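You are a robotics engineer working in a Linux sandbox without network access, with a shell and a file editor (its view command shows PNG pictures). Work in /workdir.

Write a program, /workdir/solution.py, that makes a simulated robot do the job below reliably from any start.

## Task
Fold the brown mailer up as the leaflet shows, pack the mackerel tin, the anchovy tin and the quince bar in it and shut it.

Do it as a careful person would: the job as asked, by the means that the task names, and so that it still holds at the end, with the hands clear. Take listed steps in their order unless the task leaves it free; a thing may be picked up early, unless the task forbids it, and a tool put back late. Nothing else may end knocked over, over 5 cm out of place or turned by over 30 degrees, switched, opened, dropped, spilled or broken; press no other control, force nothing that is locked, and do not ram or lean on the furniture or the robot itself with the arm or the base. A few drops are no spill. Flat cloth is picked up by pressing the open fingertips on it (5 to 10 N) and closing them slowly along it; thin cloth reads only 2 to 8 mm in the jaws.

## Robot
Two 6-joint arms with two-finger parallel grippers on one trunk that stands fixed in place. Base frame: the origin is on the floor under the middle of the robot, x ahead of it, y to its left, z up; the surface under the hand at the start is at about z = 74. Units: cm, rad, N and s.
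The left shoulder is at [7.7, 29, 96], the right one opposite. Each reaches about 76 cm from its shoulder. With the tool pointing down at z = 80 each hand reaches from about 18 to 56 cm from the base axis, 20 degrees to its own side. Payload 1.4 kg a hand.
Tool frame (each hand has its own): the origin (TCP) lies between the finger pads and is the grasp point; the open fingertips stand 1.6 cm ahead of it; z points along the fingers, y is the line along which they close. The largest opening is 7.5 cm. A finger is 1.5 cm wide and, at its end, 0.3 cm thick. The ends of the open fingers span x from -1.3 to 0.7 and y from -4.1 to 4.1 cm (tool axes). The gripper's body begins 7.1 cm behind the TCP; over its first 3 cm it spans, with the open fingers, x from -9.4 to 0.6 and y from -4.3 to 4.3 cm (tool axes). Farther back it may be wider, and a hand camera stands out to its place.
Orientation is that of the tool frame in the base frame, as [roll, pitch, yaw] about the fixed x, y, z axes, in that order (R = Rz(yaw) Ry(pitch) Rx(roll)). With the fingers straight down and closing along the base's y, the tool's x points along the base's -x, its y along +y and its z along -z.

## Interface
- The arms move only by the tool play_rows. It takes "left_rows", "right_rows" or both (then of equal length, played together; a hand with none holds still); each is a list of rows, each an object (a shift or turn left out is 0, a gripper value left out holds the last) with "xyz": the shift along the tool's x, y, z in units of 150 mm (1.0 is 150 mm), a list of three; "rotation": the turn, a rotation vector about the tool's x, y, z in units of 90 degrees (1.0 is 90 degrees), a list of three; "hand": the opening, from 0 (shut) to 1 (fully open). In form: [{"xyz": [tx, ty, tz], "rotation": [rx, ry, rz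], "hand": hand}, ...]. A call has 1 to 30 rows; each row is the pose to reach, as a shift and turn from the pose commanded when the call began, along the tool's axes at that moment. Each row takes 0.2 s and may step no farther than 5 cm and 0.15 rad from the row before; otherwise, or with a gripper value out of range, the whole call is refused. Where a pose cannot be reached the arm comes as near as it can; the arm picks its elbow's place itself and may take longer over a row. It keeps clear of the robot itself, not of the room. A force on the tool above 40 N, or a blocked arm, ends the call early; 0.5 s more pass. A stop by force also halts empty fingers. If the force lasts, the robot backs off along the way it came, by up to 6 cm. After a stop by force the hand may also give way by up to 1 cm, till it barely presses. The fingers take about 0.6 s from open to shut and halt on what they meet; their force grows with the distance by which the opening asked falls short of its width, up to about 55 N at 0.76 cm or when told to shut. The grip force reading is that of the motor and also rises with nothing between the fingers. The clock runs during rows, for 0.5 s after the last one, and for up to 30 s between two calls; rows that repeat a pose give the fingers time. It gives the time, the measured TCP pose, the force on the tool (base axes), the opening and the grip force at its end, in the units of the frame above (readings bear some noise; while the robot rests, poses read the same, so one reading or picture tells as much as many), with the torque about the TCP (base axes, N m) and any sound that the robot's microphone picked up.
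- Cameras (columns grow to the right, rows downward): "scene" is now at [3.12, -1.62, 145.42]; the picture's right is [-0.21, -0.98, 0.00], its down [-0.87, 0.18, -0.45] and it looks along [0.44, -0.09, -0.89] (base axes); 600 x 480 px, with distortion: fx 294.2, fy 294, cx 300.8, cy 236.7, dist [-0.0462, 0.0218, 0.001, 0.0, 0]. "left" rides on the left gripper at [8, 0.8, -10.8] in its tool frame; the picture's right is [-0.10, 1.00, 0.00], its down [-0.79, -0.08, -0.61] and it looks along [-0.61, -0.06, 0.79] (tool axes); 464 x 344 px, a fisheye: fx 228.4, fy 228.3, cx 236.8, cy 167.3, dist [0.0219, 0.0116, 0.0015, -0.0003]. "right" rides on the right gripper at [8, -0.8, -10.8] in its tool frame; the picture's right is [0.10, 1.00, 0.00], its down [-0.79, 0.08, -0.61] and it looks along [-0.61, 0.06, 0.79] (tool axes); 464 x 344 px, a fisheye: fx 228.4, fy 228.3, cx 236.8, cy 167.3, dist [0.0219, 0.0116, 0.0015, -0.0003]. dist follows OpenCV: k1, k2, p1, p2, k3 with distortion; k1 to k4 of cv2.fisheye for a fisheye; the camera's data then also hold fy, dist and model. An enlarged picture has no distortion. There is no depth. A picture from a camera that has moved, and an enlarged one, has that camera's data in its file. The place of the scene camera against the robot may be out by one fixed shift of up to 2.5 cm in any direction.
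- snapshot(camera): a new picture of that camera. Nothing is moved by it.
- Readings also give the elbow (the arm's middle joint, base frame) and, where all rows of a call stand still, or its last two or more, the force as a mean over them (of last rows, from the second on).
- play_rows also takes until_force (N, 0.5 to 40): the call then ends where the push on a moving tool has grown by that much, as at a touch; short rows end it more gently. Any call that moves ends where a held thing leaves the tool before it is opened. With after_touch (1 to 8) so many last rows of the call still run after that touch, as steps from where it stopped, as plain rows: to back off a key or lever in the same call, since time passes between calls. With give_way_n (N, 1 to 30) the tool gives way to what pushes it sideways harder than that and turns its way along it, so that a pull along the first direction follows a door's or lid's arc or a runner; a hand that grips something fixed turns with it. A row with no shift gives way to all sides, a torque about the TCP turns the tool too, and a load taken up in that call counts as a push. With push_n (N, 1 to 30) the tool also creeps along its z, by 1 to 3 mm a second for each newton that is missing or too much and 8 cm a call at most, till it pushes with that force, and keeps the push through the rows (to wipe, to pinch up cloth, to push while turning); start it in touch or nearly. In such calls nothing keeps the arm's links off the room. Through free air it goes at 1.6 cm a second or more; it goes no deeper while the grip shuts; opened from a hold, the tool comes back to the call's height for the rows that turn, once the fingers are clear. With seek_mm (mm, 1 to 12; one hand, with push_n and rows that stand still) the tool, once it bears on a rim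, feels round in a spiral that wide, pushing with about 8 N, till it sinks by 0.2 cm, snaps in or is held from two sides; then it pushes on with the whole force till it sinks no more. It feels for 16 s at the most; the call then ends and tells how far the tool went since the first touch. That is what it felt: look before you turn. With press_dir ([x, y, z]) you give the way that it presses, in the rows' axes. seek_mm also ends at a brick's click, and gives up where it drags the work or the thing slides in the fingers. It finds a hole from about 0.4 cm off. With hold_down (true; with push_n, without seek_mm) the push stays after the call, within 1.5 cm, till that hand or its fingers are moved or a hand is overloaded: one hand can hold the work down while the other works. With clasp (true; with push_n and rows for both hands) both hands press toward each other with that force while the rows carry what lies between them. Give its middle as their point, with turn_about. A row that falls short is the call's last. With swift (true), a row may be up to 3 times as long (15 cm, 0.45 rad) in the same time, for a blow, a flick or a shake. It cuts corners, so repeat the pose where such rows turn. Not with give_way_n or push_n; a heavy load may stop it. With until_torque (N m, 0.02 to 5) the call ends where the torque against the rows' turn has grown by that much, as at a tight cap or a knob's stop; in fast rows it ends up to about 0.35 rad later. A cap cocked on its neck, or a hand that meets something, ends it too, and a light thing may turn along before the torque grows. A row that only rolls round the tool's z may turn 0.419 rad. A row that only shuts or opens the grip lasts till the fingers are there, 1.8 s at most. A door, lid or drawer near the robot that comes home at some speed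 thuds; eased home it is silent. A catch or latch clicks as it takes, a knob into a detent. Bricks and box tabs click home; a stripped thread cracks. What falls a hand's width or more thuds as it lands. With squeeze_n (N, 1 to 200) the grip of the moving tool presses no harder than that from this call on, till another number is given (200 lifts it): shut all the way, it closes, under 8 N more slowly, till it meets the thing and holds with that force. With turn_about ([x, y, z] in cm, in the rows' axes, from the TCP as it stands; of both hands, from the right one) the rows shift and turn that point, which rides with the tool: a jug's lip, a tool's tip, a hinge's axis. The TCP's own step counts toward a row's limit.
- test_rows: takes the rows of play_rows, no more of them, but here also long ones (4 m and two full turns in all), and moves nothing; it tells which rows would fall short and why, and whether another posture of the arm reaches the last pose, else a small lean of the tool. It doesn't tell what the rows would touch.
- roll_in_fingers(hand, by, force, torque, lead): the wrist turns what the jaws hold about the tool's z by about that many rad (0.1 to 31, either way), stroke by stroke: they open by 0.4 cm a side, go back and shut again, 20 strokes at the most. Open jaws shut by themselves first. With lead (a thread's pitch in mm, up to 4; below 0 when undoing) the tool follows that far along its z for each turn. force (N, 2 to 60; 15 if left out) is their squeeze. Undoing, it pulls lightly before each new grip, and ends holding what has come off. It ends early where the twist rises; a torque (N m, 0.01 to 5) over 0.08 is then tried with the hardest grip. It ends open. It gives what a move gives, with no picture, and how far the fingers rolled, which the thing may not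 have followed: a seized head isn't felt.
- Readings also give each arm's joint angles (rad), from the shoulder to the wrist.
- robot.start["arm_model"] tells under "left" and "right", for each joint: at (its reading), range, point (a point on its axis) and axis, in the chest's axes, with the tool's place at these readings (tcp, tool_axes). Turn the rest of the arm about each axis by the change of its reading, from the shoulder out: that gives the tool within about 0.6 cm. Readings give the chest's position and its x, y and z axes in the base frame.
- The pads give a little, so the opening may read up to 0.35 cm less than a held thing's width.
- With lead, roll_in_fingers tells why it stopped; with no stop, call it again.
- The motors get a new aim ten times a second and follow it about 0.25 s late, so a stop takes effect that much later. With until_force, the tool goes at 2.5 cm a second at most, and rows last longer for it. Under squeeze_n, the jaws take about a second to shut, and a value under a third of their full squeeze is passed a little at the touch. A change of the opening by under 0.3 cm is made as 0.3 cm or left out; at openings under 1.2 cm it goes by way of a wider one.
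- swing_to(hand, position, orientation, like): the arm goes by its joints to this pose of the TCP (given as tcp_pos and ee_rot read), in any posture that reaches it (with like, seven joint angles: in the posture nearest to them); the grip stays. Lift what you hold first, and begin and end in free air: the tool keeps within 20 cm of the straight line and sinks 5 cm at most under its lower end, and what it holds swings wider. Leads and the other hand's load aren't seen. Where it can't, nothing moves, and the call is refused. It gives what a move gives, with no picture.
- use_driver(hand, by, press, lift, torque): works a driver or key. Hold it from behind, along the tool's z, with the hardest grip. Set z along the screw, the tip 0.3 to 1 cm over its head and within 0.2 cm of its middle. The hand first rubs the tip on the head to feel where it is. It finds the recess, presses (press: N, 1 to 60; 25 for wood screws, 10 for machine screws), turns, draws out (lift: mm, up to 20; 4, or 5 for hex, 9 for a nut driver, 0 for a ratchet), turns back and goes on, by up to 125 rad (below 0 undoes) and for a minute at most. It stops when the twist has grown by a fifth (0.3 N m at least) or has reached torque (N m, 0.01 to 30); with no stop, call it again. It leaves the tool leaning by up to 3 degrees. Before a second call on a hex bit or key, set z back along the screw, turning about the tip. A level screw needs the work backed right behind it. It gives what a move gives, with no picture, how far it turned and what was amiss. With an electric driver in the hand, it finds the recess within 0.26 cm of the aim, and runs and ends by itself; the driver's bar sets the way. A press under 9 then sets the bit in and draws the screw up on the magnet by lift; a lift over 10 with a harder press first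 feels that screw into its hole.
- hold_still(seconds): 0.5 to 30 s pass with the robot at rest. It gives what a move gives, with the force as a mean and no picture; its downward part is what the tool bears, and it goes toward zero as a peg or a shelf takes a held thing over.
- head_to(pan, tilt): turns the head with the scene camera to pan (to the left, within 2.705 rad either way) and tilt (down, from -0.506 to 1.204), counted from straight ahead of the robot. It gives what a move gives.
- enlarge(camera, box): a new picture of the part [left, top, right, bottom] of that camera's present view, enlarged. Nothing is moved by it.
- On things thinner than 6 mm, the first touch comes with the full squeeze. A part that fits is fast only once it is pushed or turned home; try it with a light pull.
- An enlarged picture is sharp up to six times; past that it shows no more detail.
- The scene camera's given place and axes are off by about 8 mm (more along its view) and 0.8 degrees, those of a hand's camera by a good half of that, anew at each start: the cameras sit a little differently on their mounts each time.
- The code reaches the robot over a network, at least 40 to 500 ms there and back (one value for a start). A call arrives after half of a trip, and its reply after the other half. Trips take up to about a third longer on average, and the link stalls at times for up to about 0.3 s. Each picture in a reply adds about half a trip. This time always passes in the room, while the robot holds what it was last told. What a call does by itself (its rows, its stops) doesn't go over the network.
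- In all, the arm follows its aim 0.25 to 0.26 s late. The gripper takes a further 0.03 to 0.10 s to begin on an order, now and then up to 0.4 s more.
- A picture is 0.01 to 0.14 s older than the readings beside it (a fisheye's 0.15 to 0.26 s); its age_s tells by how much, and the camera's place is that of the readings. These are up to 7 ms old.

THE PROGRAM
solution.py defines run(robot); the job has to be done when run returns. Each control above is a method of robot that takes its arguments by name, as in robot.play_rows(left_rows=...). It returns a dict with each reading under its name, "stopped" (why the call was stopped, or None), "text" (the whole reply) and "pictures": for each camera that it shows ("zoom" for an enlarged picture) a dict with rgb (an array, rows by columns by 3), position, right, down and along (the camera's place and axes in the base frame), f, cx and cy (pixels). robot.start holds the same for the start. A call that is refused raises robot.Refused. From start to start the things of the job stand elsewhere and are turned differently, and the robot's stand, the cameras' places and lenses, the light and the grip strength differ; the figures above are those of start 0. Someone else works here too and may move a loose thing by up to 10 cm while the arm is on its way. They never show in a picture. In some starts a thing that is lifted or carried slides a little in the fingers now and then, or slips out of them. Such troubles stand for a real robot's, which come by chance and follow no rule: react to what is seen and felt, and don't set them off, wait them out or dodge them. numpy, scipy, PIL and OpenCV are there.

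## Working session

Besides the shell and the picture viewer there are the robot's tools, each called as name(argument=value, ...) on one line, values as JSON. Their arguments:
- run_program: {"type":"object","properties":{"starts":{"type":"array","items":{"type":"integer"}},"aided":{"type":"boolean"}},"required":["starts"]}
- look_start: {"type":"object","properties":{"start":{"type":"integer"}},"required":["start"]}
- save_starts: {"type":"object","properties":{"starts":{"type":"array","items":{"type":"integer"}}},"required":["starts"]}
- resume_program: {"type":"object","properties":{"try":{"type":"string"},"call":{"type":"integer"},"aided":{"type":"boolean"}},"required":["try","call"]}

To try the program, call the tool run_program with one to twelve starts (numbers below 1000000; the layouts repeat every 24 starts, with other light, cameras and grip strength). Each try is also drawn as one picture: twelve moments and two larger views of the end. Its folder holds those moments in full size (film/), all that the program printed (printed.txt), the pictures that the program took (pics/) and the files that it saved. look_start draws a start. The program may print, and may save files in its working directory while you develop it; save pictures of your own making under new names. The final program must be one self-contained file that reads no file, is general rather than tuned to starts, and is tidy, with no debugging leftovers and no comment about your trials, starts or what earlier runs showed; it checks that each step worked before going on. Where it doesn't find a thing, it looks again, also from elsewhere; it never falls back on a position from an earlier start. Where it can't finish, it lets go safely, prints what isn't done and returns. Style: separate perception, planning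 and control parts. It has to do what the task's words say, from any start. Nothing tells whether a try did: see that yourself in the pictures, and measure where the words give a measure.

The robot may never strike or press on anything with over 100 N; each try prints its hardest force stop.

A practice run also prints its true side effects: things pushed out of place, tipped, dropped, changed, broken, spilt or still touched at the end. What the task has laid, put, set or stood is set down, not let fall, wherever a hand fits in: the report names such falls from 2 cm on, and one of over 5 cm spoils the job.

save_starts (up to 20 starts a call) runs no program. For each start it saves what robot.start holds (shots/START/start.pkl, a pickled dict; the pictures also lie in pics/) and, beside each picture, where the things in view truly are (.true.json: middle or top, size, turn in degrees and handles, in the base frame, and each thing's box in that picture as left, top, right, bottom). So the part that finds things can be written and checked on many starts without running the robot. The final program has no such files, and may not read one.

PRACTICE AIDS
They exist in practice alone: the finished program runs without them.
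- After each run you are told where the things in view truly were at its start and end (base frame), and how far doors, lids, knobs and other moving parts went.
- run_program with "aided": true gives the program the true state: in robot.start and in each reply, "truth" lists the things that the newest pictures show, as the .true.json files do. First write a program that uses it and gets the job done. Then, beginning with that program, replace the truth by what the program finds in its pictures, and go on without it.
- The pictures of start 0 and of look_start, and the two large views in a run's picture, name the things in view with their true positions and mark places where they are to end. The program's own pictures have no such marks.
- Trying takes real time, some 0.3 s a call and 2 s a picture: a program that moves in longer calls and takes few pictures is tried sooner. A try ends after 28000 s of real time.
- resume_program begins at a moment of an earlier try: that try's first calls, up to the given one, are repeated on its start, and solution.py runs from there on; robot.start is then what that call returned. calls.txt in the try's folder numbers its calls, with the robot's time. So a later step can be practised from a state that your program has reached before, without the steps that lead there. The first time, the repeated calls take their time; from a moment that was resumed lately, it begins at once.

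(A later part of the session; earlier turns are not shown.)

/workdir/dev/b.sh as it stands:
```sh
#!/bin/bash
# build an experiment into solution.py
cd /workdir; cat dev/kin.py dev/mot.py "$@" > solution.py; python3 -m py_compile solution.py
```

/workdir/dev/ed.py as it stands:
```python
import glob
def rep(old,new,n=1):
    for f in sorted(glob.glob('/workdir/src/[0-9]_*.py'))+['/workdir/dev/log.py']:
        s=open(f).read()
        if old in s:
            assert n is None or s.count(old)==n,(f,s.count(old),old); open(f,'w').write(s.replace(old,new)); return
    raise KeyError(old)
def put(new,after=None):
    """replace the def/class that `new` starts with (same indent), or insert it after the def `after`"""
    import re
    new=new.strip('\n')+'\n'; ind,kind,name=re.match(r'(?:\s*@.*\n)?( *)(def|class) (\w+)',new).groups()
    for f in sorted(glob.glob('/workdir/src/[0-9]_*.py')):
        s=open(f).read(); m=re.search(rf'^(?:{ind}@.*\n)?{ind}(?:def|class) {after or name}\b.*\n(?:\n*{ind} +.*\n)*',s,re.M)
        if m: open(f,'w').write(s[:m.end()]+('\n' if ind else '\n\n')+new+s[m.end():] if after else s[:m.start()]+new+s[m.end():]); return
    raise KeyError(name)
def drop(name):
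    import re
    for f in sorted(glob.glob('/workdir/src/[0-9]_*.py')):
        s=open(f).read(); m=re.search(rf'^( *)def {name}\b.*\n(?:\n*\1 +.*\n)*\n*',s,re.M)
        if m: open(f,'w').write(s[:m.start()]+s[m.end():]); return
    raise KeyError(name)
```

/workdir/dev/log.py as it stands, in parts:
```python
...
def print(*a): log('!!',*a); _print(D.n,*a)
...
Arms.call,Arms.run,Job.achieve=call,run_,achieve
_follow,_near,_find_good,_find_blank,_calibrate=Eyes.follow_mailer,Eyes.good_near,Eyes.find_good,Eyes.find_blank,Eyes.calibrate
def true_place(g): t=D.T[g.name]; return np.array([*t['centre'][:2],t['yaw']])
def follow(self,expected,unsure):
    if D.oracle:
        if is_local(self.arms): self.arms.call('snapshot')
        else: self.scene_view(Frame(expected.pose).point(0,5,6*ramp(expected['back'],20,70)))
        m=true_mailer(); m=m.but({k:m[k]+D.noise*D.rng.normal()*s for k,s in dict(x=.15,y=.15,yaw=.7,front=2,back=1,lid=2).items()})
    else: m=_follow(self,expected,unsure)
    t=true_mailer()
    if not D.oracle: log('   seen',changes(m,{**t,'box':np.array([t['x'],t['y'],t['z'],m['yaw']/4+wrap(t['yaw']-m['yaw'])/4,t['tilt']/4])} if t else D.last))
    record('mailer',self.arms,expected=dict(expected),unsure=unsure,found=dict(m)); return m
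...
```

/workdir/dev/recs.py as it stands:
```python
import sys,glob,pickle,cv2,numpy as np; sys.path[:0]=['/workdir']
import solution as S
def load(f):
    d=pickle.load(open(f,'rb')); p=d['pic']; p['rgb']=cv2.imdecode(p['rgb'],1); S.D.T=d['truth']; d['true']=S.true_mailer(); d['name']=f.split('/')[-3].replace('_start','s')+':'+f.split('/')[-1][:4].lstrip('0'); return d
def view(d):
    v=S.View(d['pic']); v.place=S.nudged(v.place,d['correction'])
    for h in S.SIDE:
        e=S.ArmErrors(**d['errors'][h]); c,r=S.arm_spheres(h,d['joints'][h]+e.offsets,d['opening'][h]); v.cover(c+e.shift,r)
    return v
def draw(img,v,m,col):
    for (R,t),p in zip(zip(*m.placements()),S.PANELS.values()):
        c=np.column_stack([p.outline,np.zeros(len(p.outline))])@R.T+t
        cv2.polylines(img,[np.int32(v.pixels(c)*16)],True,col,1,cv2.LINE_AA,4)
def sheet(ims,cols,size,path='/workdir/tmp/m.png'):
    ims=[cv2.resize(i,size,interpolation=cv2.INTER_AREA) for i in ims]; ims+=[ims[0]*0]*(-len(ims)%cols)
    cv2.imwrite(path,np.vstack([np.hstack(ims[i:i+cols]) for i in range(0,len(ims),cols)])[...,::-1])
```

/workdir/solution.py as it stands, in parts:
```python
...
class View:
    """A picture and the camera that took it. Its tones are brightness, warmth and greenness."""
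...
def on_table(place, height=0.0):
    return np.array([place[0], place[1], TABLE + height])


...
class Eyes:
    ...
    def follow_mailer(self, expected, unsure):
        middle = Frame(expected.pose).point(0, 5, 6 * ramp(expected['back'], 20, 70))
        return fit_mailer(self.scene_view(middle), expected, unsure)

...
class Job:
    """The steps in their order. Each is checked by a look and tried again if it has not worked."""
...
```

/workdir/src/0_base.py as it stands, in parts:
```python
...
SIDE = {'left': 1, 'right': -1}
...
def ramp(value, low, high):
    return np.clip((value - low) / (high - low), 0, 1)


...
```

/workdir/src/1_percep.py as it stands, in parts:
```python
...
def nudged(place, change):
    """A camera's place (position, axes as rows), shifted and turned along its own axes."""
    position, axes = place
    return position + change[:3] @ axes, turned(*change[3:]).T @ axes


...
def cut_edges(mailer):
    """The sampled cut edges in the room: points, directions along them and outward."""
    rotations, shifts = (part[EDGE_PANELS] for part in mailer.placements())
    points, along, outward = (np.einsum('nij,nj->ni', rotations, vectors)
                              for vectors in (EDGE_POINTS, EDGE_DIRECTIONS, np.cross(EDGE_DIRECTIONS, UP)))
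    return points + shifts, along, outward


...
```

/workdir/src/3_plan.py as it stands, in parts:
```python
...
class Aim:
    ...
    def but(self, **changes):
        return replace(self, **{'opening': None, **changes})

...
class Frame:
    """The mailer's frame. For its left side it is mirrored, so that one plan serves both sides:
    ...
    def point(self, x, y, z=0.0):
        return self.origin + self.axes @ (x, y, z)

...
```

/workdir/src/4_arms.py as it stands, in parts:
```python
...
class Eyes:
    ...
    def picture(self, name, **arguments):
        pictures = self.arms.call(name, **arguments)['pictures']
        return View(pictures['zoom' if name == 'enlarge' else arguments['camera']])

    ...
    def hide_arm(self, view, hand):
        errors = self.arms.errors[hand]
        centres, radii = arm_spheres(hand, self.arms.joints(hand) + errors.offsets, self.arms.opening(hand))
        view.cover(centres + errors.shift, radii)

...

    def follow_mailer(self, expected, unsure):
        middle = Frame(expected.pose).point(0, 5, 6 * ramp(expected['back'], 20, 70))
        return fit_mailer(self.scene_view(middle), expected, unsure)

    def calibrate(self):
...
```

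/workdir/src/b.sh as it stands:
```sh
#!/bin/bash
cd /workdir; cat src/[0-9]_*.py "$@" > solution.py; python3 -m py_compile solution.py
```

View /workdir/tmp/m.png

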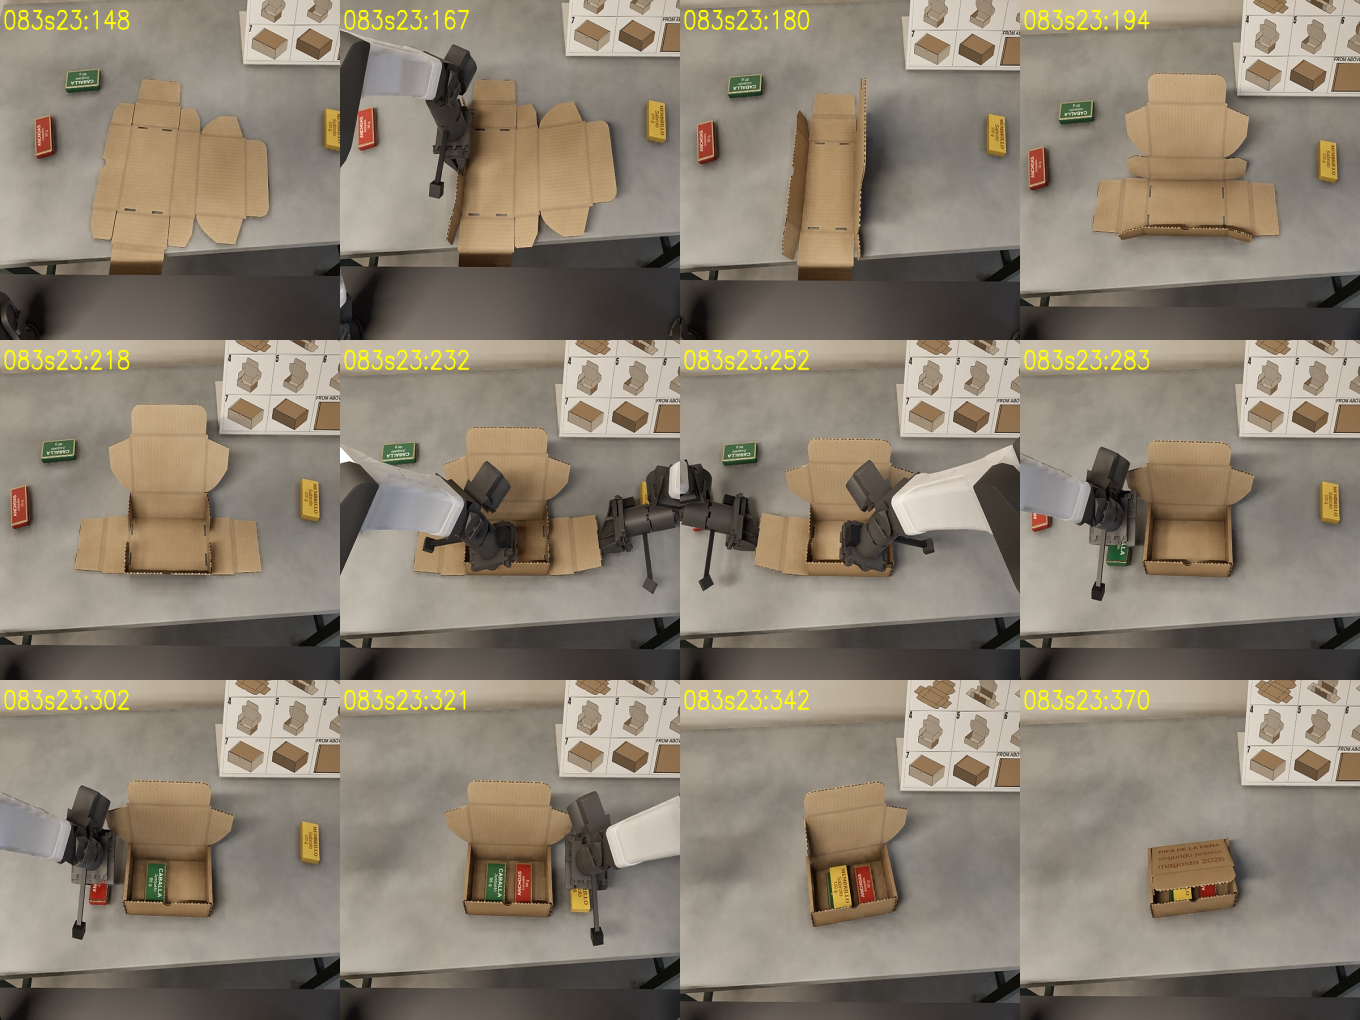

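```bash
cd /workdir && ./py - <<'E'
from ed import *
put('''
    def follow_mailer(self, expected, unsure):
        return fit_mailer(self.mailer_view(expected, unsure), expected, unsure)
''')
put('''
    def mailer_view(self, expected, unsure):
        """An enlarged picture that holds the mailer, however the unsure creases stand."""
        points = np.vstack([cut_edges(shape)[0] for shape in (expected, expected.but(dict.fromkeys(unsure, 0)))])
        return self.scene_view(points, 20)
''',after='good_near')
put('''
    def scene_view(self, points=None, margin=0):
        """The whole picture of the head's camera, or enlarged the part within `margin` pixels of some points."""
        if points is None:
            view = self.picture('snapshot', camera='scene')
        else:
            pixels = self.wide.pixels(np.atleast_2d(points))
            reach = min(np.ptp(pixels, axis=0).max() / 2 + margin, 200)
            middle = np.clip((pixels.min(0) + pixels.max(0)) / 2, reach, self.wide.size - reach)
            view = self.picture('enlarge', camera='scene', box=[int(edge) for edge in (*(middle - reach), *(middle + reach))])
        view.place = nudged(view.place, self.correction)
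        for hand in SIDE:
            self.hide_arm(view, hand)
        return view
''')
rep("else: self.scene_view(Frame(expected.pose).point(0,5,6*ramp(expected['back'],20,70)))","else: self.mailer_view(expected,unsure)")
E
src/b.sh dev/log.py
```

```text
(no output)
```

run_program(starts=[47,29,28,33,40,42], aided=true)

```text
start 47: the program ran to its end; ended at 19 s after 18 calls; force stops 0; side effects: none; picture: runs/084_start47/film.png
truly, at the start (base frame, cm): brown mailer middle [43.9, 2.1, 74.1], turned 170.0 degrees; mackerel tin middle [63.2, 33.2, 75.0], turned 96.0 degrees; brown mailer inside top [43.8, 1.7, 74.3], turned 170.0 degrees; anchovy tin middle [47.4, 36.6, 74.9], turned -20.0 degrees; quince bar middle [51.7, -30.6, 74.9], turned 93.0 degrees; brown mailer right front ear middle [32.9, 13.7, 74.1], turned to -0.0 degrees (shut 90.0, open 0.0); brown mailer right wall top middle [27.2, 5.2, 74.1], turned to 0.0 degrees (shut 90.0, open 0.0); brown mailer right inner wall middle [23.8, 5.8, 74.1], turned to 0.0 degrees (shut 90.0, open 0.0); brown mailer right outer wall middle [30.6, 4.5, 74.1], turned to -0.0 degrees (shut 90.0, open 0.0); brown mailer front wall middle [45.6, 11.5, 74.1], turned to 0.0 degrees (shut 90.0, open 0.0); brown mailer tuck flap middle [38.8, -25.4, 74.1], turned to -0.0 degrees (shut 90.0, open 0.0); brown mailer right back ear middle [29.5, -4.8, 74.1], turned to 0.0 degrees (shut 90.0, open 0.0); brown mailer back wall middle [42.2, -7.3, 74.1], turned to -0.0 degrees (shut 90.0, open 0.0); brown mailer lid middle [40.5, -16.5, 74.1], turned to 0.0 degrees (shut 90.0, open 0.0); brown mailer left front ear middle [58.2, 9.1, 74.1], turned to -0.0 degrees (shut 90.0, open 0.0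); brown mailer right lid wing middle [29.1, -14.6, 74.1], turned to 0.0 degrees (shut 90.0, open 0.0)
truly, at the end (base frame, cm): brown mailer middle [43.9, 2.1, 74.1], turned 170.0 degrees; mackerel tin middle [63.2, 33.2, 75.0], turned 96.0 degrees; brown mailer inside top [43.8, 1.7, 74.3], turned 170.0 degrees; anchovy tin middle [47.4, 36.6, 74.9], turned -20.0 degrees; quince bar middle [51.7, -30.6, 74.9], turned 93.0 degrees; brown mailer tuck flap middle [38.8, -25.4, 74.1], turned to -0.0 degrees (shut 90.0, open 0.0); brown mailer right lid wing middle [29.1, -14.6, 74.1], turned to 0.0 degrees (shut 90.0, open 0.0); brown mailer lid middle [40.5, -16.5, 74.1], turned to 0.0 degrees (shut 90.0, open 0.0); brown mailer right front ear middle [32.9, 13.7, 74.1], turned to -0.0 degrees (shut 90.0, open 0.0); brown mailer left lid wing middle [51.8, -18.7, 74.1], turned to 0.0 degrees (shut 90.0, open 0.0); brown mailer front wall middle [45.6, 11.5, 74.1], turned to 0.0 degrees (shut 90.0, open 0.0); brown mailer right inner wall middle [23.8, 5.8, 74.1], turned to 0.0 degrees (shut 90.0, open 0.0); brown mailer right back ear middle [29.5, -4.8, 74.1], turned to 0.0 degrees (shut 90.0, open 0.0); brown mailer right wall top middle [27.2, 5.2, 74.1], turned to 0.0 degrees (shut 90.0, open 0.0); brown mailer back wall middle [42.2, -7.3, 74.1], turned to -0.0 degrees (shut 90.0, open 0.0); brown mailer right outer wall middle [30.6, 4.5, 74.1], turned to -0.0 degrees (shut 90.0, open 0.0)
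truly, parts that move: brown mailer right front ear turns from 90 (shut) to 0 (open) degrees: -0 at the start, -0 to -0 on the way, -0 at the end; brown mailer right wall top turns from 90 (shut) to 0 (open) degrees: 0 at the start, 0 to 0 on the way, 0 at the end; brown mailer right inner wall turns from 90 (shut) to 0 (open) degrees: 0 at the start, 0 to 0 on the way, 0 at the end; brown mailer right outer wall turns from 90 (shut) to 0 (open) degrees: -0 at the start, -0 to -0 on the way, -0 at the end; brown mailer front wall turns from 90 (shut) to 0 (open) degrees: 0 at the start, 0 to 0 on the way, 0 at the end; brown mailer tuck flap turns from 90 (shut) to 0 (open) degrees: -0 at the start, -0 to -0 on the way, -0 at the end; brown mailer right back ear turns from 90 (shut) to 0 (open) degrees: 0 at the start, 0 to 0 on the way, 0 at the end; brown mailer back wall turns from 90 (shut) to 0 (open) degrees: -0 at the start, -0 to -0 on the way, -0 at the end
6 Trying to measure the arms: enlarge was refused: the box must be [left, top, right, bottom].
10 Trying to measure the arms: enlarge was refused: the box must be [left, top, right, bottom].
14 Trying to measure the arms: enlarge was refused: the box must be [left, top, right, bottom].
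16 Stopped: could not measure the arms. Not done: laying out the work, folding the mailer, packing the goods, shutting the lid.

start 29: the program ran to its end; ended at 18 s after 18 calls; force stops 0; side effects: none; picture: runs/084_start29/film.png
truly, at the start (base frame, cm): brown mailer middle [39.7, -11.9, 74.1], turned -98.0 degrees; mackerel tin middle [59.6, 15.2, 75.0], turned -54.0 degrees; brown mailer inside top [40.1, -11.9, 74.3], turned -98.0 degrees; anchovy tin middle [41.6, 21.6, 74.9], turned -57.0 degrees; quince bar middle [48.9, -50.0, 74.9], turned 161.0 degrees; brown mailer left front ear middle [32.2, 2.2, 74.1], turned to -0.0 degrees (shut 90.0, open 0.0); brown mailer right front ear middle [28.6, -23.3, 74.1], turned to -0.0 degrees (shut 90.0, open 0.0); brown mailer front wall middle [30.3, -10.6, 74.1], turned to 0.0 degrees (shut 90.0, open 0.0); brown mailer right outer wall middle [37.9, -25.2, 74.1], turned to 0.0 degrees (shut 90.0, open 0.0); brown mailer left outer wall middle [41.6, 1.5, 74.1], turned to 0.0 degrees (shut 90.0, open 0.0); brown mailer left wall top middle [42.1, 4.9, 74.1], turned to 0.0 degrees (shut 90.0, open 0.0); brown mailer right wall top middle [37.4, -28.7, 74.1], turned to 0.0 degrees (shut 90.0, open 0.0); brown mailer left inner wall middle [42.6, 8.3, 74.1], turned to 0.0 degrees (shut 90.0, open 0.0); brown mailer right inner wall middle [36.9, -32.1, 74.1], turned to 0.0 degrees (shut 90.0, open 0.0); brown mailer right back ear middle [47.3, -25.9, 74.1], turned to 0.0 degrees (shut 90.0, open 0.0); brown mailer back wall middle [49.2, -13.2, 74.1], turned to -0.0 degrees (shut 90.0, open 0.0)
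truly, at the end (base frame, cm): brown mailer middle [39.7, -11.9, 74.1], turned -98.0 degrees; mackerel tin middle [59.6, 15.2, 75.0], turned -54.0 degrees; brown mailer inside top [40.1, -11.9, 74.3], turned -98.0 degrees; anchovy tin middle [41.6, 21.6, 74.9], turned -57.0 degrees; quince bar middle [48.9, -50.0, 74.9], turned 161.0 degrees; brown mailer right inner wall middle [36.9, -32.1, 74.1], turned to 0.0 degrees (shut 90.0, open 0.0); brown mailer right wall top middle [37.4, -28.7, 74.1], turned to 0.0 degrees (shut 90.0, open 0.0); brown mailer right front ear middle [28.6, -23.3, 74.1], turned to -0.0 degrees (shut 90.0, open 0.0); brown mailer right outer wall middle [37.9, -25.2, 74.1], turned to 0.0 degrees (shut 90.0, open 0.0); brown mailer right back ear middle [47.3, -25.9, 74.1], turned to 0.0 degrees (shut 90.0, open 0.0); brown mailer front wall middle [30.3, -10.6, 74.1], turned to 0.0 degrees (shut 90.0, open 0.0); brown mailer right lid wing middle [57.0, -26.0, 74.1], turned to 0.0 degrees (shut 90.0, open 0.0); brown mailer back wall middle [49.2, -13.2, 74.1], turned to -0.0 degrees (shut 90.0, open 0.0); brown mailer left inner wall middle [42.6, 8.3, 74.1], turned to 0.0 degrees (shut 90.0, open 0.0)
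truly, parts that move: brown mailer left front ear turns from 90 (shut) to 0 (open) degrees: -0 at the start, -0 to -0 on the way, -0 at the end; brown mailer right front ear turns from 90 (shut) to 0 (open) degrees: -0 at the start, -0 to -0 on the way, -0 at the end; brown mailer front wall turns from 90 (shut) to 0 (open) degrees: 0 at the start, 0 to 0 on the way, 0 at the end; brown mailer right outer wall turns from 90 (shut) to 0 (open) degrees: 0 at the start, 0 to 0 on the way, 0 at the end; brown mailer left outer wall turns from 90 (shut) to 0 (open) degrees: 0 at the start, 0 to 0 on the way, 0 at the end; brown mailer left wall top turns from 90 (shut) to 0 (open) degrees: 0 at the start, 0 to 0 on the way, 0 at the end; brown mailer right wall top turns from 90 (shut) to 0 (open) degrees: 0 at the start, 0 to 0 on the way, 0 at the end; brown mailer left inner wall turns from 90 (shut) to 0 (open) degrees: 0 at the start, 0 to 0 on the way, 0 at the end
6 Trying to measure the arms: enlarge was refused: the box must be [left, top, right, bottom].
10 Trying to measure the arms: enlarge was refused: the box must be [left, top, right, bottom].
14 Trying to measure the arms: enlarge was refused: the box must be [left, top, right, bottom].
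16 Stopped: could not measure the arms. Not done: laying out the work, folding the mailer, packing the goods, shutting the lid.

start 28: the program ran to its end; ended at 15 s after 18 calls; force stops 0; side effects: none; picture: runs/084_start28/film.png
truly, at the start (base frame, cm): brown mailer middle [41.0, 2.1, 74.1], turned -90.0 degrees; mackerel tin middle [31.1, 48.3, 75.0], turned -151.0 degrees; brown mailer inside top [41.4, 2.1, 74.3], turned -90.0 degrees; anchovy tin middle [63.3, 25.9, 74.9], turned 11.0 degrees; quince bar middle [45.6, -37.4, 74.9], turned 110.0 degrees; brown mailer left inner wall middle [41.1, 22.5, 74.1], turned to 0.0 degrees (shut 90.0, open 0.0); brown mailer left wall top middle [41.1, 19.1, 74.1], turned to 0.0 degrees (shut 90.0, open 0.0); brown mailer left outer wall middle [41.1, 15.6, 74.1], turned to 0.0 degrees (shut 90.0, open 0.0); brown mailer right front ear middle [31.6, -10.7, 74.1], turned to -0.0 degrees (shut 90.0, open 0.0); brown mailer left front ear middle [31.7, 15.0, 74.1], turned to -0.0 degrees (shut 90.0, open 0.0); brown mailer front wall middle [31.5, 2.1, 74.1], turned to 0.0 degrees (shut 90.0, open 0.0); brown mailer left back ear middle [50.5, 14.9, 74.1], turned to 0.0 degrees (shut 90.0, open 0.0); brown mailer right outer wall middle [41.0, -11.4, 74.1], turned to 0.0 degrees (shut 90.0, open 0.0); brown mailer right wall top middle [41.0, -14.9, 74.1], turned to 0.0 degrees (shut 90.0, open 0.0); brown mailer right inner wall middle [41.0, -18.3, 74.1], turned to 0.0 degrees (shut 90.0, open 0.0); brown mailer right back ear middle [50.4, -10.8, 74.1], turned to 0.0 degrees (shut 90.0, open 0.0)
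truly, at the end (base frame, cm): brown mailer middle [41.0, 2.1, 74.1], turned -90.0 degrees; mackerel tin middle [31.1, 48.3, 75.0], turned -151.0 degrees; brown mailer inside top [41.4, 2.1, 74.3], turned -90.0 degrees; anchovy tin middle [63.3, 25.9, 74.9], turned 11.0 degrees; quince bar middle [45.6, -37.4, 74.9], turned 110.0 degrees; brown mailer left inner wall middle [41.1, 22.5, 74.1], turned to 0.0 degrees (shut 90.0, open 0.0); brown mailer left wall top middle [41.1, 19.1, 74.1], turned to 0.0 degrees (shut 90.0, open 0.0); brown mailer left front ear middle [31.7, 15.0, 74.1], turned to -0.0 degrees (shut 90.0, open 0.0); brown mailer right inner wall middle [41.0, -18.3, 74.1], turned to 0.0 degrees (shut 90.0, open 0.0); brown mailer left outer wall middle [41.1, 15.6, 74.1], turned to 0.0 degrees (shut 90.0, open 0.0); brown mailer right wall top middle [41.0, -14.9, 74.1], turned to 0.0 degrees (shut 90.0, open 0.0); brown mailer right front ear middle [31.6, -10.7, 74.1], turned to -0.0 degrees (shut 90.0, open 0.0); brown mailer right outer wall middle [41.0, -11.4, 74.1], turned to 0.0 degrees (shut 90.0, open 0.0); brown mailer left back ear middle [50.5, 14.9, 74.1], turned to 0.0 degrees (shut 90.0, open 0.0); brown mailer right back ear middle [50.4, -10.8, 74.1], turned to 0.0 degrees (shut 90.0, open 0.0)
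truly, parts that move: brown mailer left inner wall turns from 90 (shut) to 0 (open) degrees: 0 at the start, 0 to 0 on the way, 0 at the end; brown mailer left wall top turns from 90 (shut) to 0 (open) degrees: 0 at the start, 0 to 0 on the way, 0 at the end; brown mailer left outer wall turns from 90 (shut) to 0 (open) degrees: 0 at the start, 0 to 0 on the way, 0 at the end; brown mailer right front ear turns from 90 (shut) to 0 (open) degrees: -0 at the start, -0 to -0 on the way, -0 at the end; brown mailer left front ear turns from 90 (shut) to 0 (open) degrees: -0 at the start, -0 to -0 on the way, -0 at the end; brown mailer front wall turns from 90 (shut) to 0 (open) degrees: 0 at the start, 0 to 0 on the way, 0 at the end; brown mailer left back ear turns from 90 (shut) to 0 (open) degrees: 0 at the start, 0 to 0 on the way, 0 at the end; brown mailer right outer wall turns from 90 (shut) to 0 (open) degrees: 0 at the start, 0 to 0 on the way, 0 at the end
6 Trying to measure the arms: enlarge was refused: the box must be [left, top, right, bottom].
10 Trying to measure the arms: enlarge was refused: the box must be [left, top, right, bottom].
14 Trying to measure the arms: enlarge was refused: the box must be [left, top, right, bottom].
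16 Stopped: could not measure the arms. Not done: laying out the work, folding the mailer, packing the goods, shutting the lid.

start 33: the program ran to its end; ended at 13 s after 18 calls; force stops 0; side effects: none; picture: runs/084_start33/film.png
truly, at the start (base frame, cm): brown mailer middle [51.2, -0.8, 74.1], turned 128.0 degrees; mackerel tin middle [74.0, 9.0, 75.0], turned -155.0 degrees; brown mailer inside top [50.9, -1.1, 74.3], turned 128.0 degrees; anchovy tin middle [46.6, 27.8, 74.9], turned 113.0 degrees; quince bar middle [52.6, -44.1, 74.9], turned 29.0 degrees; brown mailer lid middle [36.4, -12.5, 74.1], turned to -0.0 degrees (shut 90.0, open 0.0); brown mailer right lid wing middle [29.1, -3.6, 74.1], turned to 0.0 degrees (shut 90.0, open 0.0); brown mailer tuck flap middle [29.3, -18.1, 74.1], turned to -0.0 degrees (shut 90.0, open 0.0); brown mailer right inner wall middle [38.6, 15.2, 74.1], turned to 0.0 degrees (shut 90.0, open 0.0); brown mailer right wall top middle [40.7, 12.5, 74.1], turned to 0.0 degrees (shut 90.0, open 0.0); brown mailer right back ear middle [35.9, 3.4, 74.1], turned to 0.0 degrees (shut 90.0, open 0.0); brown mailer right outer wall middle [42.9, 9.8, 74.1], turned to 0.0 degrees (shut 90.0, open 0.0); brown mailer back wall middle [43.7, -6.7, 74.1], turned to -0.0 degrees (shut 90.0, open 0.0); brown mailer left lid wing middle [43.4, -21.7, 74.1], turned to 0.0 degrees (shut 90.0, open 0.0); brown mailer right front ear middle [50.7, 15.1, 74.1], turned to -0.0 degrees (shut 90.0, open 0.0); brown mailer left back ear middle [51.8, -16.7, 74.1], turned to 0.0 degrees (shut 90.0, open 0.0)
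truly, at the end (base frame, cm): brown mailer middle [51.2, -0.8, 74.1], turned 128.0 degrees; mackerel tin middle [74.0, 9.0, 75.0], turned -155.0 degrees; brown mailer inside top [50.9, -1.1, 74.3], turned 128.0 degrees; anchovy tin middle [46.6, 27.8, 74.9], turned 113.0 degrees; quince bar middle [52.6, -44.1, 74.9], turned 29.0 degrees; brown mailer tuck flap middle [29.3, -18.1, 74.1], turned to -0.0 degrees (shut 90.0, open 0.0); brown mailer left lid wing middle [43.4, -21.7, 74.1], turned to 0.0 degrees (shut 90.0, open 0.0); brown mailer right inner wall middle [38.6, 15.2, 74.1], turned to 0.0 degrees (shut 90.0, open 0.0); brown mailer lid middle [36.4, -12.5, 74.1], turned to -0.0 degrees (shut 90.0, open 0.0); brown mailer right wall top middle [40.7, 12.5, 74.1], turned to 0.0 degrees (shut 90.0, open 0.0); brown mailer right front ear middle [50.7, 15.1, 74.1], turned to -0.0 degrees (shut 90.0, open 0.0); brown mailer right outer wall middle [42.9, 9.8, 74.1], turned to 0.0 degrees (shut 90.0, open 0.0); brown mailer left back ear middle [51.8, -16.7, 74.1], turned to 0.0 degrees (shut 90.0, open 0.0); brown mailer right lid wing middle [29.1, -3.6, 74.1], turned to 0.0 degrees (shut 90.0, open 0.0); brown mailer right back ear middle [35.9, 3.4, 74.1], turned to 0.0 degrees (shut 90.0, open 0.0)
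truly, parts that move: brown mailer lid turns from 90 (shut) to 0 (open) degrees: -0 at the start, -0 to -0 on the way, -0 at the end; brown mailer right lid wing turns from 90 (shut) to 0 (open) degrees: 0 at the start, 0 to 0 on the way, 0 at the end; brown mailer tuck flap turns from 90 (shut) to 0 (open) degrees: -0 at the start, -0 to -0 on the way, -0 at the end; brown mailer right inner wall turns from 90 (shut) to 0 (open) degrees: 0 at the start, 0 to 0 on the way, 0 at the end; brown mailer right wall top turns from 90 (shut) to 0 (open) degrees: 0 at the start, 0 to 0 on the way, 0 at the end; brown mailer right back ear turns from 90 (shut) to 0 (open) degrees: 0 at the start, 0 to 0 on the way, 0 at the end; brown mailer right outer wall turns from 90 (shut) to 0 (open) degrees: 0 at the start, 0 to 0 on the way, 0 at the end; brown mailer back wall turns from 90 (shut) to 0 (open) degrees: -0 at the start, -0 to -0 on the way, -0 at the end
6 Trying to measure the arms: enlarge was refused: the box must be [left, top, right, bottom].
10 Trying to measure the arms: enlarge was refused: the box must be [left, top, right, bottom].
14 Trying to measure the arms: enlarge was refused: the box must be [left, top, right, bottom].
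16 Stopped: could not measure the arms. Not done: laying out the work, folding the mailer, packing the goods, shutting the lid.

start 40: the program ran to its end; ended at 18 s after 18 calls; force stops 0; side effects: none; picture: runs/084_start40/film.png
truly, at the start (base frame, cm): brown mailer middle [46.2, -7.2, 74.1], turned 74.0 degrees; mackerel tin middle [65.2, 44.5, 75.0], turned -81.0 degrees; brown mailer inside top [45.8, -7.1, 74.3], turned 74.0 degrees; anchovy tin middle [44.6, 27.7, 74.9], turned -33.0 degrees; quince bar middle [46.8, -36.6, 74.9], turned -74.0 degrees; brown mailer left lid wing middle [24.7, -12.9, 74.1], turned to 0.0 degrees (shut 90.0, open 0.0); brown mailer lid middle [28.0, -1.9, 74.1], turned to -0.0 degrees (shut 90.0, open 0.0); brown mailer left back ear middle [33.6, -16.9, 74.1], turned to 0.0 degrees (shut 90.0, open 0.0); brown mailer back wall middle [37.0, -4.5, 74.1], turned to -0.0 degrees (shut 90.0, open 0.0); brown mailer tuck flap middle [19.4, 0.6, 74.1], turned to -0.0 degrees (shut 90.0, open 0.0); brown mailer right lid wing middle [31.2, 9.2, 74.1], turned to 0.0 degrees (shut 90.0, open 0.0); brown mailer left outer wall middle [42.4, -20.2, 74.1], turned to 0.0 degrees (shut 90.0, open 0.0); brown mailer left wall top middle [41.5, -23.5, 74.1], turned to 0.0 degrees (shut 90.0, open 0.0); brown mailer right back ear middle [40.8, 7.8, 74.1], turned to 0.0 degrees (shut 90.0, open 0.0); brown mailer left inner wall middle [40.5, -26.8, 74.1], turned to 0.0 degrees (shut 90.0, open 0.0); brown mailer right outer wall middle [50.0, 5.7, 74.1], turned to 0.0 degrees (shut 90.0, open 0.0)
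truly, at the end (base frame, cm): brown mailer middle [46.2, -7.2, 74.1], turned 74.0 degrees; mackerel tin middle [65.2, 44.5, 75.0], turned -81.0 degrees; brown mailer inside top [45.8, -7.1, 74.3], turned 74.0 degrees; anchovy tin middle [44.6, 27.7, 74.9], turned -33.0 degrees; quince bar middle [46.8, -36.6, 74.9], turned -74.0 degrees; brown mailer left inner wall middle [40.5, -26.8, 74.1], turned to 0.0 degrees (shut 90.0, open 0.0); brown mailer left wall top middle [41.5, -23.5, 74.1], turned to 0.0 degrees (shut 90.0, open 0.0); brown mailer left back ear middle [33.6, -16.9, 74.1], turned to 0.0 degrees (shut 90.0, open 0.0); brown mailer left outer wall middle [42.4, -20.2, 74.1], turned to 0.0 degrees (shut 90.0, open 0.0); brown mailer left lid wing middle [24.7, -12.9, 74.1], turned to 0.0 degrees (shut 90.0, open 0.0); brown mailer left front ear middle [51.7, -22.2, 74.1], turned to -0.0 degrees (shut 90.0, open 0.0); brown mailer right lid wing middle [31.2, 9.2, 74.1], turned to 0.0 degrees (shut 90.0, open 0.0); brown mailer right back ear middle [40.8, 7.8, 74.1], turned to 0.0 degrees (shut 90.0, open 0.0); brown mailer back wall middle [37.0, -4.5, 74.1], turned to -0.0 degrees (shut 90.0, open 0.0); brown mailer right inner wall middle [52.0, 12.4, 74.1], turned to 0.0 degrees (shut 90.0, open 0.0)
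truly, parts that move: brown mailer left lid wing turns from 90 (shut) to 0 (open) degrees: 0 at the start, 0 to 0 on the way, 0 at the end; brown mailer lid turns from 90 (shut) to 0 (open) degrees: -0 at the start, -0 to -0 on the way, -0 at the end; brown mailer left back ear turns from 90 (shut) to 0 (open) degrees: 0 at the start, 0 to 0 on the way, 0 at the end; brown mailer back wall turns from 90 (shut) to 0 (open) degrees: -0 at the start, -0 to -0 on the way, -0 at the end; brown mailer tuck flap turns from 90 (shut) to 0 (open) degrees: -0 at the start, -0 to -0 on the way, -0 at the end; brown mailer right lid wing turns from 90 (shut) to 0 (open) degrees: 0 at the start, 0 to 0 on the way, 0 at the end; brown mailer left outer wall turns from 90 (shut) to 0 (open) degrees: 0 at the start, 0 to 0 on the way, 0 at the end; brown mailer left wall top turns from 90 (shut) to 0 (open) degrees: 0 at the start, 0 to 0 on the way, 0 at the end
6 Trying to measure the arms: enlarge was refused: the box must be [left, top, right, bottom].
10 Trying to measure the arms: enlarge was refused: the box must be [left, top, right, bottom].
14 Trying to measure the arms: enlarge was refused: the box must be [left, top, right, bottom].
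16 Stopped: could not measure the arms. Not done: laying out the work, folding the mailer, packing the goods, shutting the lid.

start 42: the program ran to its end; ended at 15 s after 18 calls; force stops 0; side effects: none; picture: runs/084_start42/film.png
truly, at the start (base frame, cm): brown mailer middle [39.4, 1.6, 74.1], turned -79.0 degrees; mackerel tin middle [62.3, 29.5, 75.0], turned -73.0 degrees; brown mailer inside top [39.8, 1.7, 74.3], turned -79.0 degrees; anchovy tin middle [44.9, 38.9, 74.9], turned -103.0 degrees; quince bar middle [35.1, -29.5, 74.9], turned -10.0 degrees; brown mailer front wall middle [30.1, -0.1, 74.1], turned to 0.0 degrees (shut 90.0, open 0.0); brown mailer right front ear middle [32.5, -12.7, 74.1], turned to -0.0 degrees (shut 90.0, open 0.0); brown mailer right outer wall middle [41.9, -11.7, 74.1], turned to 0.0 degrees (shut 90.0, open 0.0); brown mailer right wall top middle [42.5, -15.1, 74.1], turned to 0.0 degrees (shut 90.0, open 0.0); brown mailer left front ear middle [27.8, 12.5, 74.1], turned to -0.0 degrees (shut 90.0, open 0.0); brown mailer right inner wall middle [43.2, -18.5, 74.1], turned to 0.0 degrees (shut 90.0, open 0.0); brown mailer left outer wall middle [37.0, 14.9, 74.1], turned to 0.0 degrees (shut 90.0, open 0.0); brown mailer back wall middle [48.8, 3.4, 74.1], turned to -0.0 degrees (shut 90.0, open 0.0); brown mailer right back ear middle [51.0, -9.3, 74.1], turned to 0.0 degrees (shut 90.0, open 0.0); brown mailer left wall top middle [36.3, 18.3, 74.1], turned to 0.0 degrees (shut 90.0, open 0.0); brown mailer left inner wall middle [35.7, 21.7, 74.1], turned to 0.0 degrees (shut 90.0, open 0.0)
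truly, at the end (base frame, cm): brown mailer middle [39.4, 1.6, 74.1], turned -79.0 degrees; mackerel tin middle [62.3, 29.5, 75.0], turned -73.0 degrees; brown mailer inside top [39.8, 1.7, 74.3], turned -79.0 degrees; anchovy tin middle [44.9, 38.9, 74.9], turned -103.0 degrees; quince bar middle [35.1, -29.5, 74.9], turned -10.0 degrees; brown mailer left inner wall middle [35.7, 21.7, 74.1], turned to 0.0 degrees (shut 90.0, open 0.0); brown mailer left wall top middle [36.3, 18.3, 74.1], turned to 0.0 degrees (shut 90.0, open 0.0); brown mailer right inner wall middle [43.2, -18.5, 74.1], turned to 0.0 degrees (shut 90.0, open 0.0); brown mailer left outer wall middle [37.0, 14.9, 74.1], turned to 0.0 degrees (shut 90.0, open 0.0); brown mailer right front ear middle [32.5, -12.7, 74.1], turned to -0.0 degrees (shut 90.0, open 0.0); brown mailer left front ear middle [27.8, 12.5, 74.1], turned to -0.0 degrees (shut 90.0, open 0.0); brown mailer right wall top middle [42.5, -15.1, 74.1], turned to 0.0 degrees (shut 90.0, open 0.0); brown mailer left back ear middle [46.3, 16.0, 74.1], turned to 0.0 degrees (shut 90.0, open 0.0); brown mailer right outer wall middle [41.9, -11.7, 74.1], turned to 0.0 degrees (shut 90.0, open 0.0); brown mailer left lid wing middle [56.1, 16.5, 74.1], turned to 0.0 degrees (shut 90.0, open 0.0)
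truly, parts that move: brown mailer front wall turns from 90 (shut) to 0 (open) degrees: 0 at the start, 0 to 0 on the way, 0 at the end; brown mailer right front ear turns from 90 (shut) to 0 (open) degrees: -0 at the start, -0 to -0 on the way, -0 at the end; brown mailer right outer wall turns from 90 (shut) to 0 (open) degrees: 0 at the start, 0 to 0 on the way, 0 at the end; brown mailer right wall top turns from 90 (shut) to 0 (open) degrees: 0 at the start, 0 to 0 on the way, 0 at the end; brown mailer left front ear turns from 90 (shut) to 0 (open) degrees: -0 at the start, -0 to -0 on the way, -0 at the end; brown mailer right inner wall turns from 90 (shut) to 0 (open) degrees: 0 at the start, 0 to 0 on the way, 0 at the end; brown mailer left outer wall turns from 90 (shut) to 0 (open) degrees: 0 at the start, 0 to 0 on the way, 0 at the end; brown mailer back wall turns from 90 (shut) to 0 (open) degrees: -0 at the start, -0 to -0 on the way, -0 at the end
6 Trying to measure the arms: enlarge was refused: the box must be [left, top, right, bottom].
10 Trying to measure the arms: enlarge was refused: the box must be [left, top, right, bottom].
14 Trying to measure the arms: enlarge was refused: the box must be [left, top, right, bottom].
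16 Stopped: could not measure the arms. Not done: laying out the work, folding the mailer, packing the goods, shutting the lid.
```

```bash
cd /workdir && ./py - <<'E'
from ed import *
rep("self.scene_view(middle)","self.scene_view(middle, 125)",2)
E
src/b.sh dev/log.py; grep -n "scene_view(" solution.py; ./py - <<'E'
from recs import *
d=load('runs/083_start23/rec/0194_mailer.pkl'); st=pickle.load(open('shots/23/start.pkl','rb'))
class R:
    start=st; Refused=KeyError
    def enlarge(s,**k): print(k); return dict(st,pictures={'zoom':d['pic']})
j=S.Job(R()); j.eyes.wide=S.View(st['pictures']['scene']); j.eyes.mailer_view(d['true'],('front','back')); j.eyes.mailer_view(d['true'],()); j.eyes.scene_view(S.on_table((40,0)),125)
E
```

```text
1384:    def scene_view(self, points=None, margin=0):
1407:        found = locate(self.scene_view())
1415:                found = locate(self.scene_view())
1431:        view = self.hand_view(hand)[0] if hand else self.scene_view(on_table(place), 80)
1437:        return self.scene_view(points, 20)
1447:        before = self.scene_view(middle, 125)
1458:        later, later_share = camera_over_blank(self.scene_view(middle, 125), blank, place)
{'camera': 'scene', 'box': [209, 139, 422, 351]}
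{'camera': 'scene', 'box': [209, 130, 422, 343]}
{'camera': 'scene', 'box': [193, 142, 443, 392]}
```

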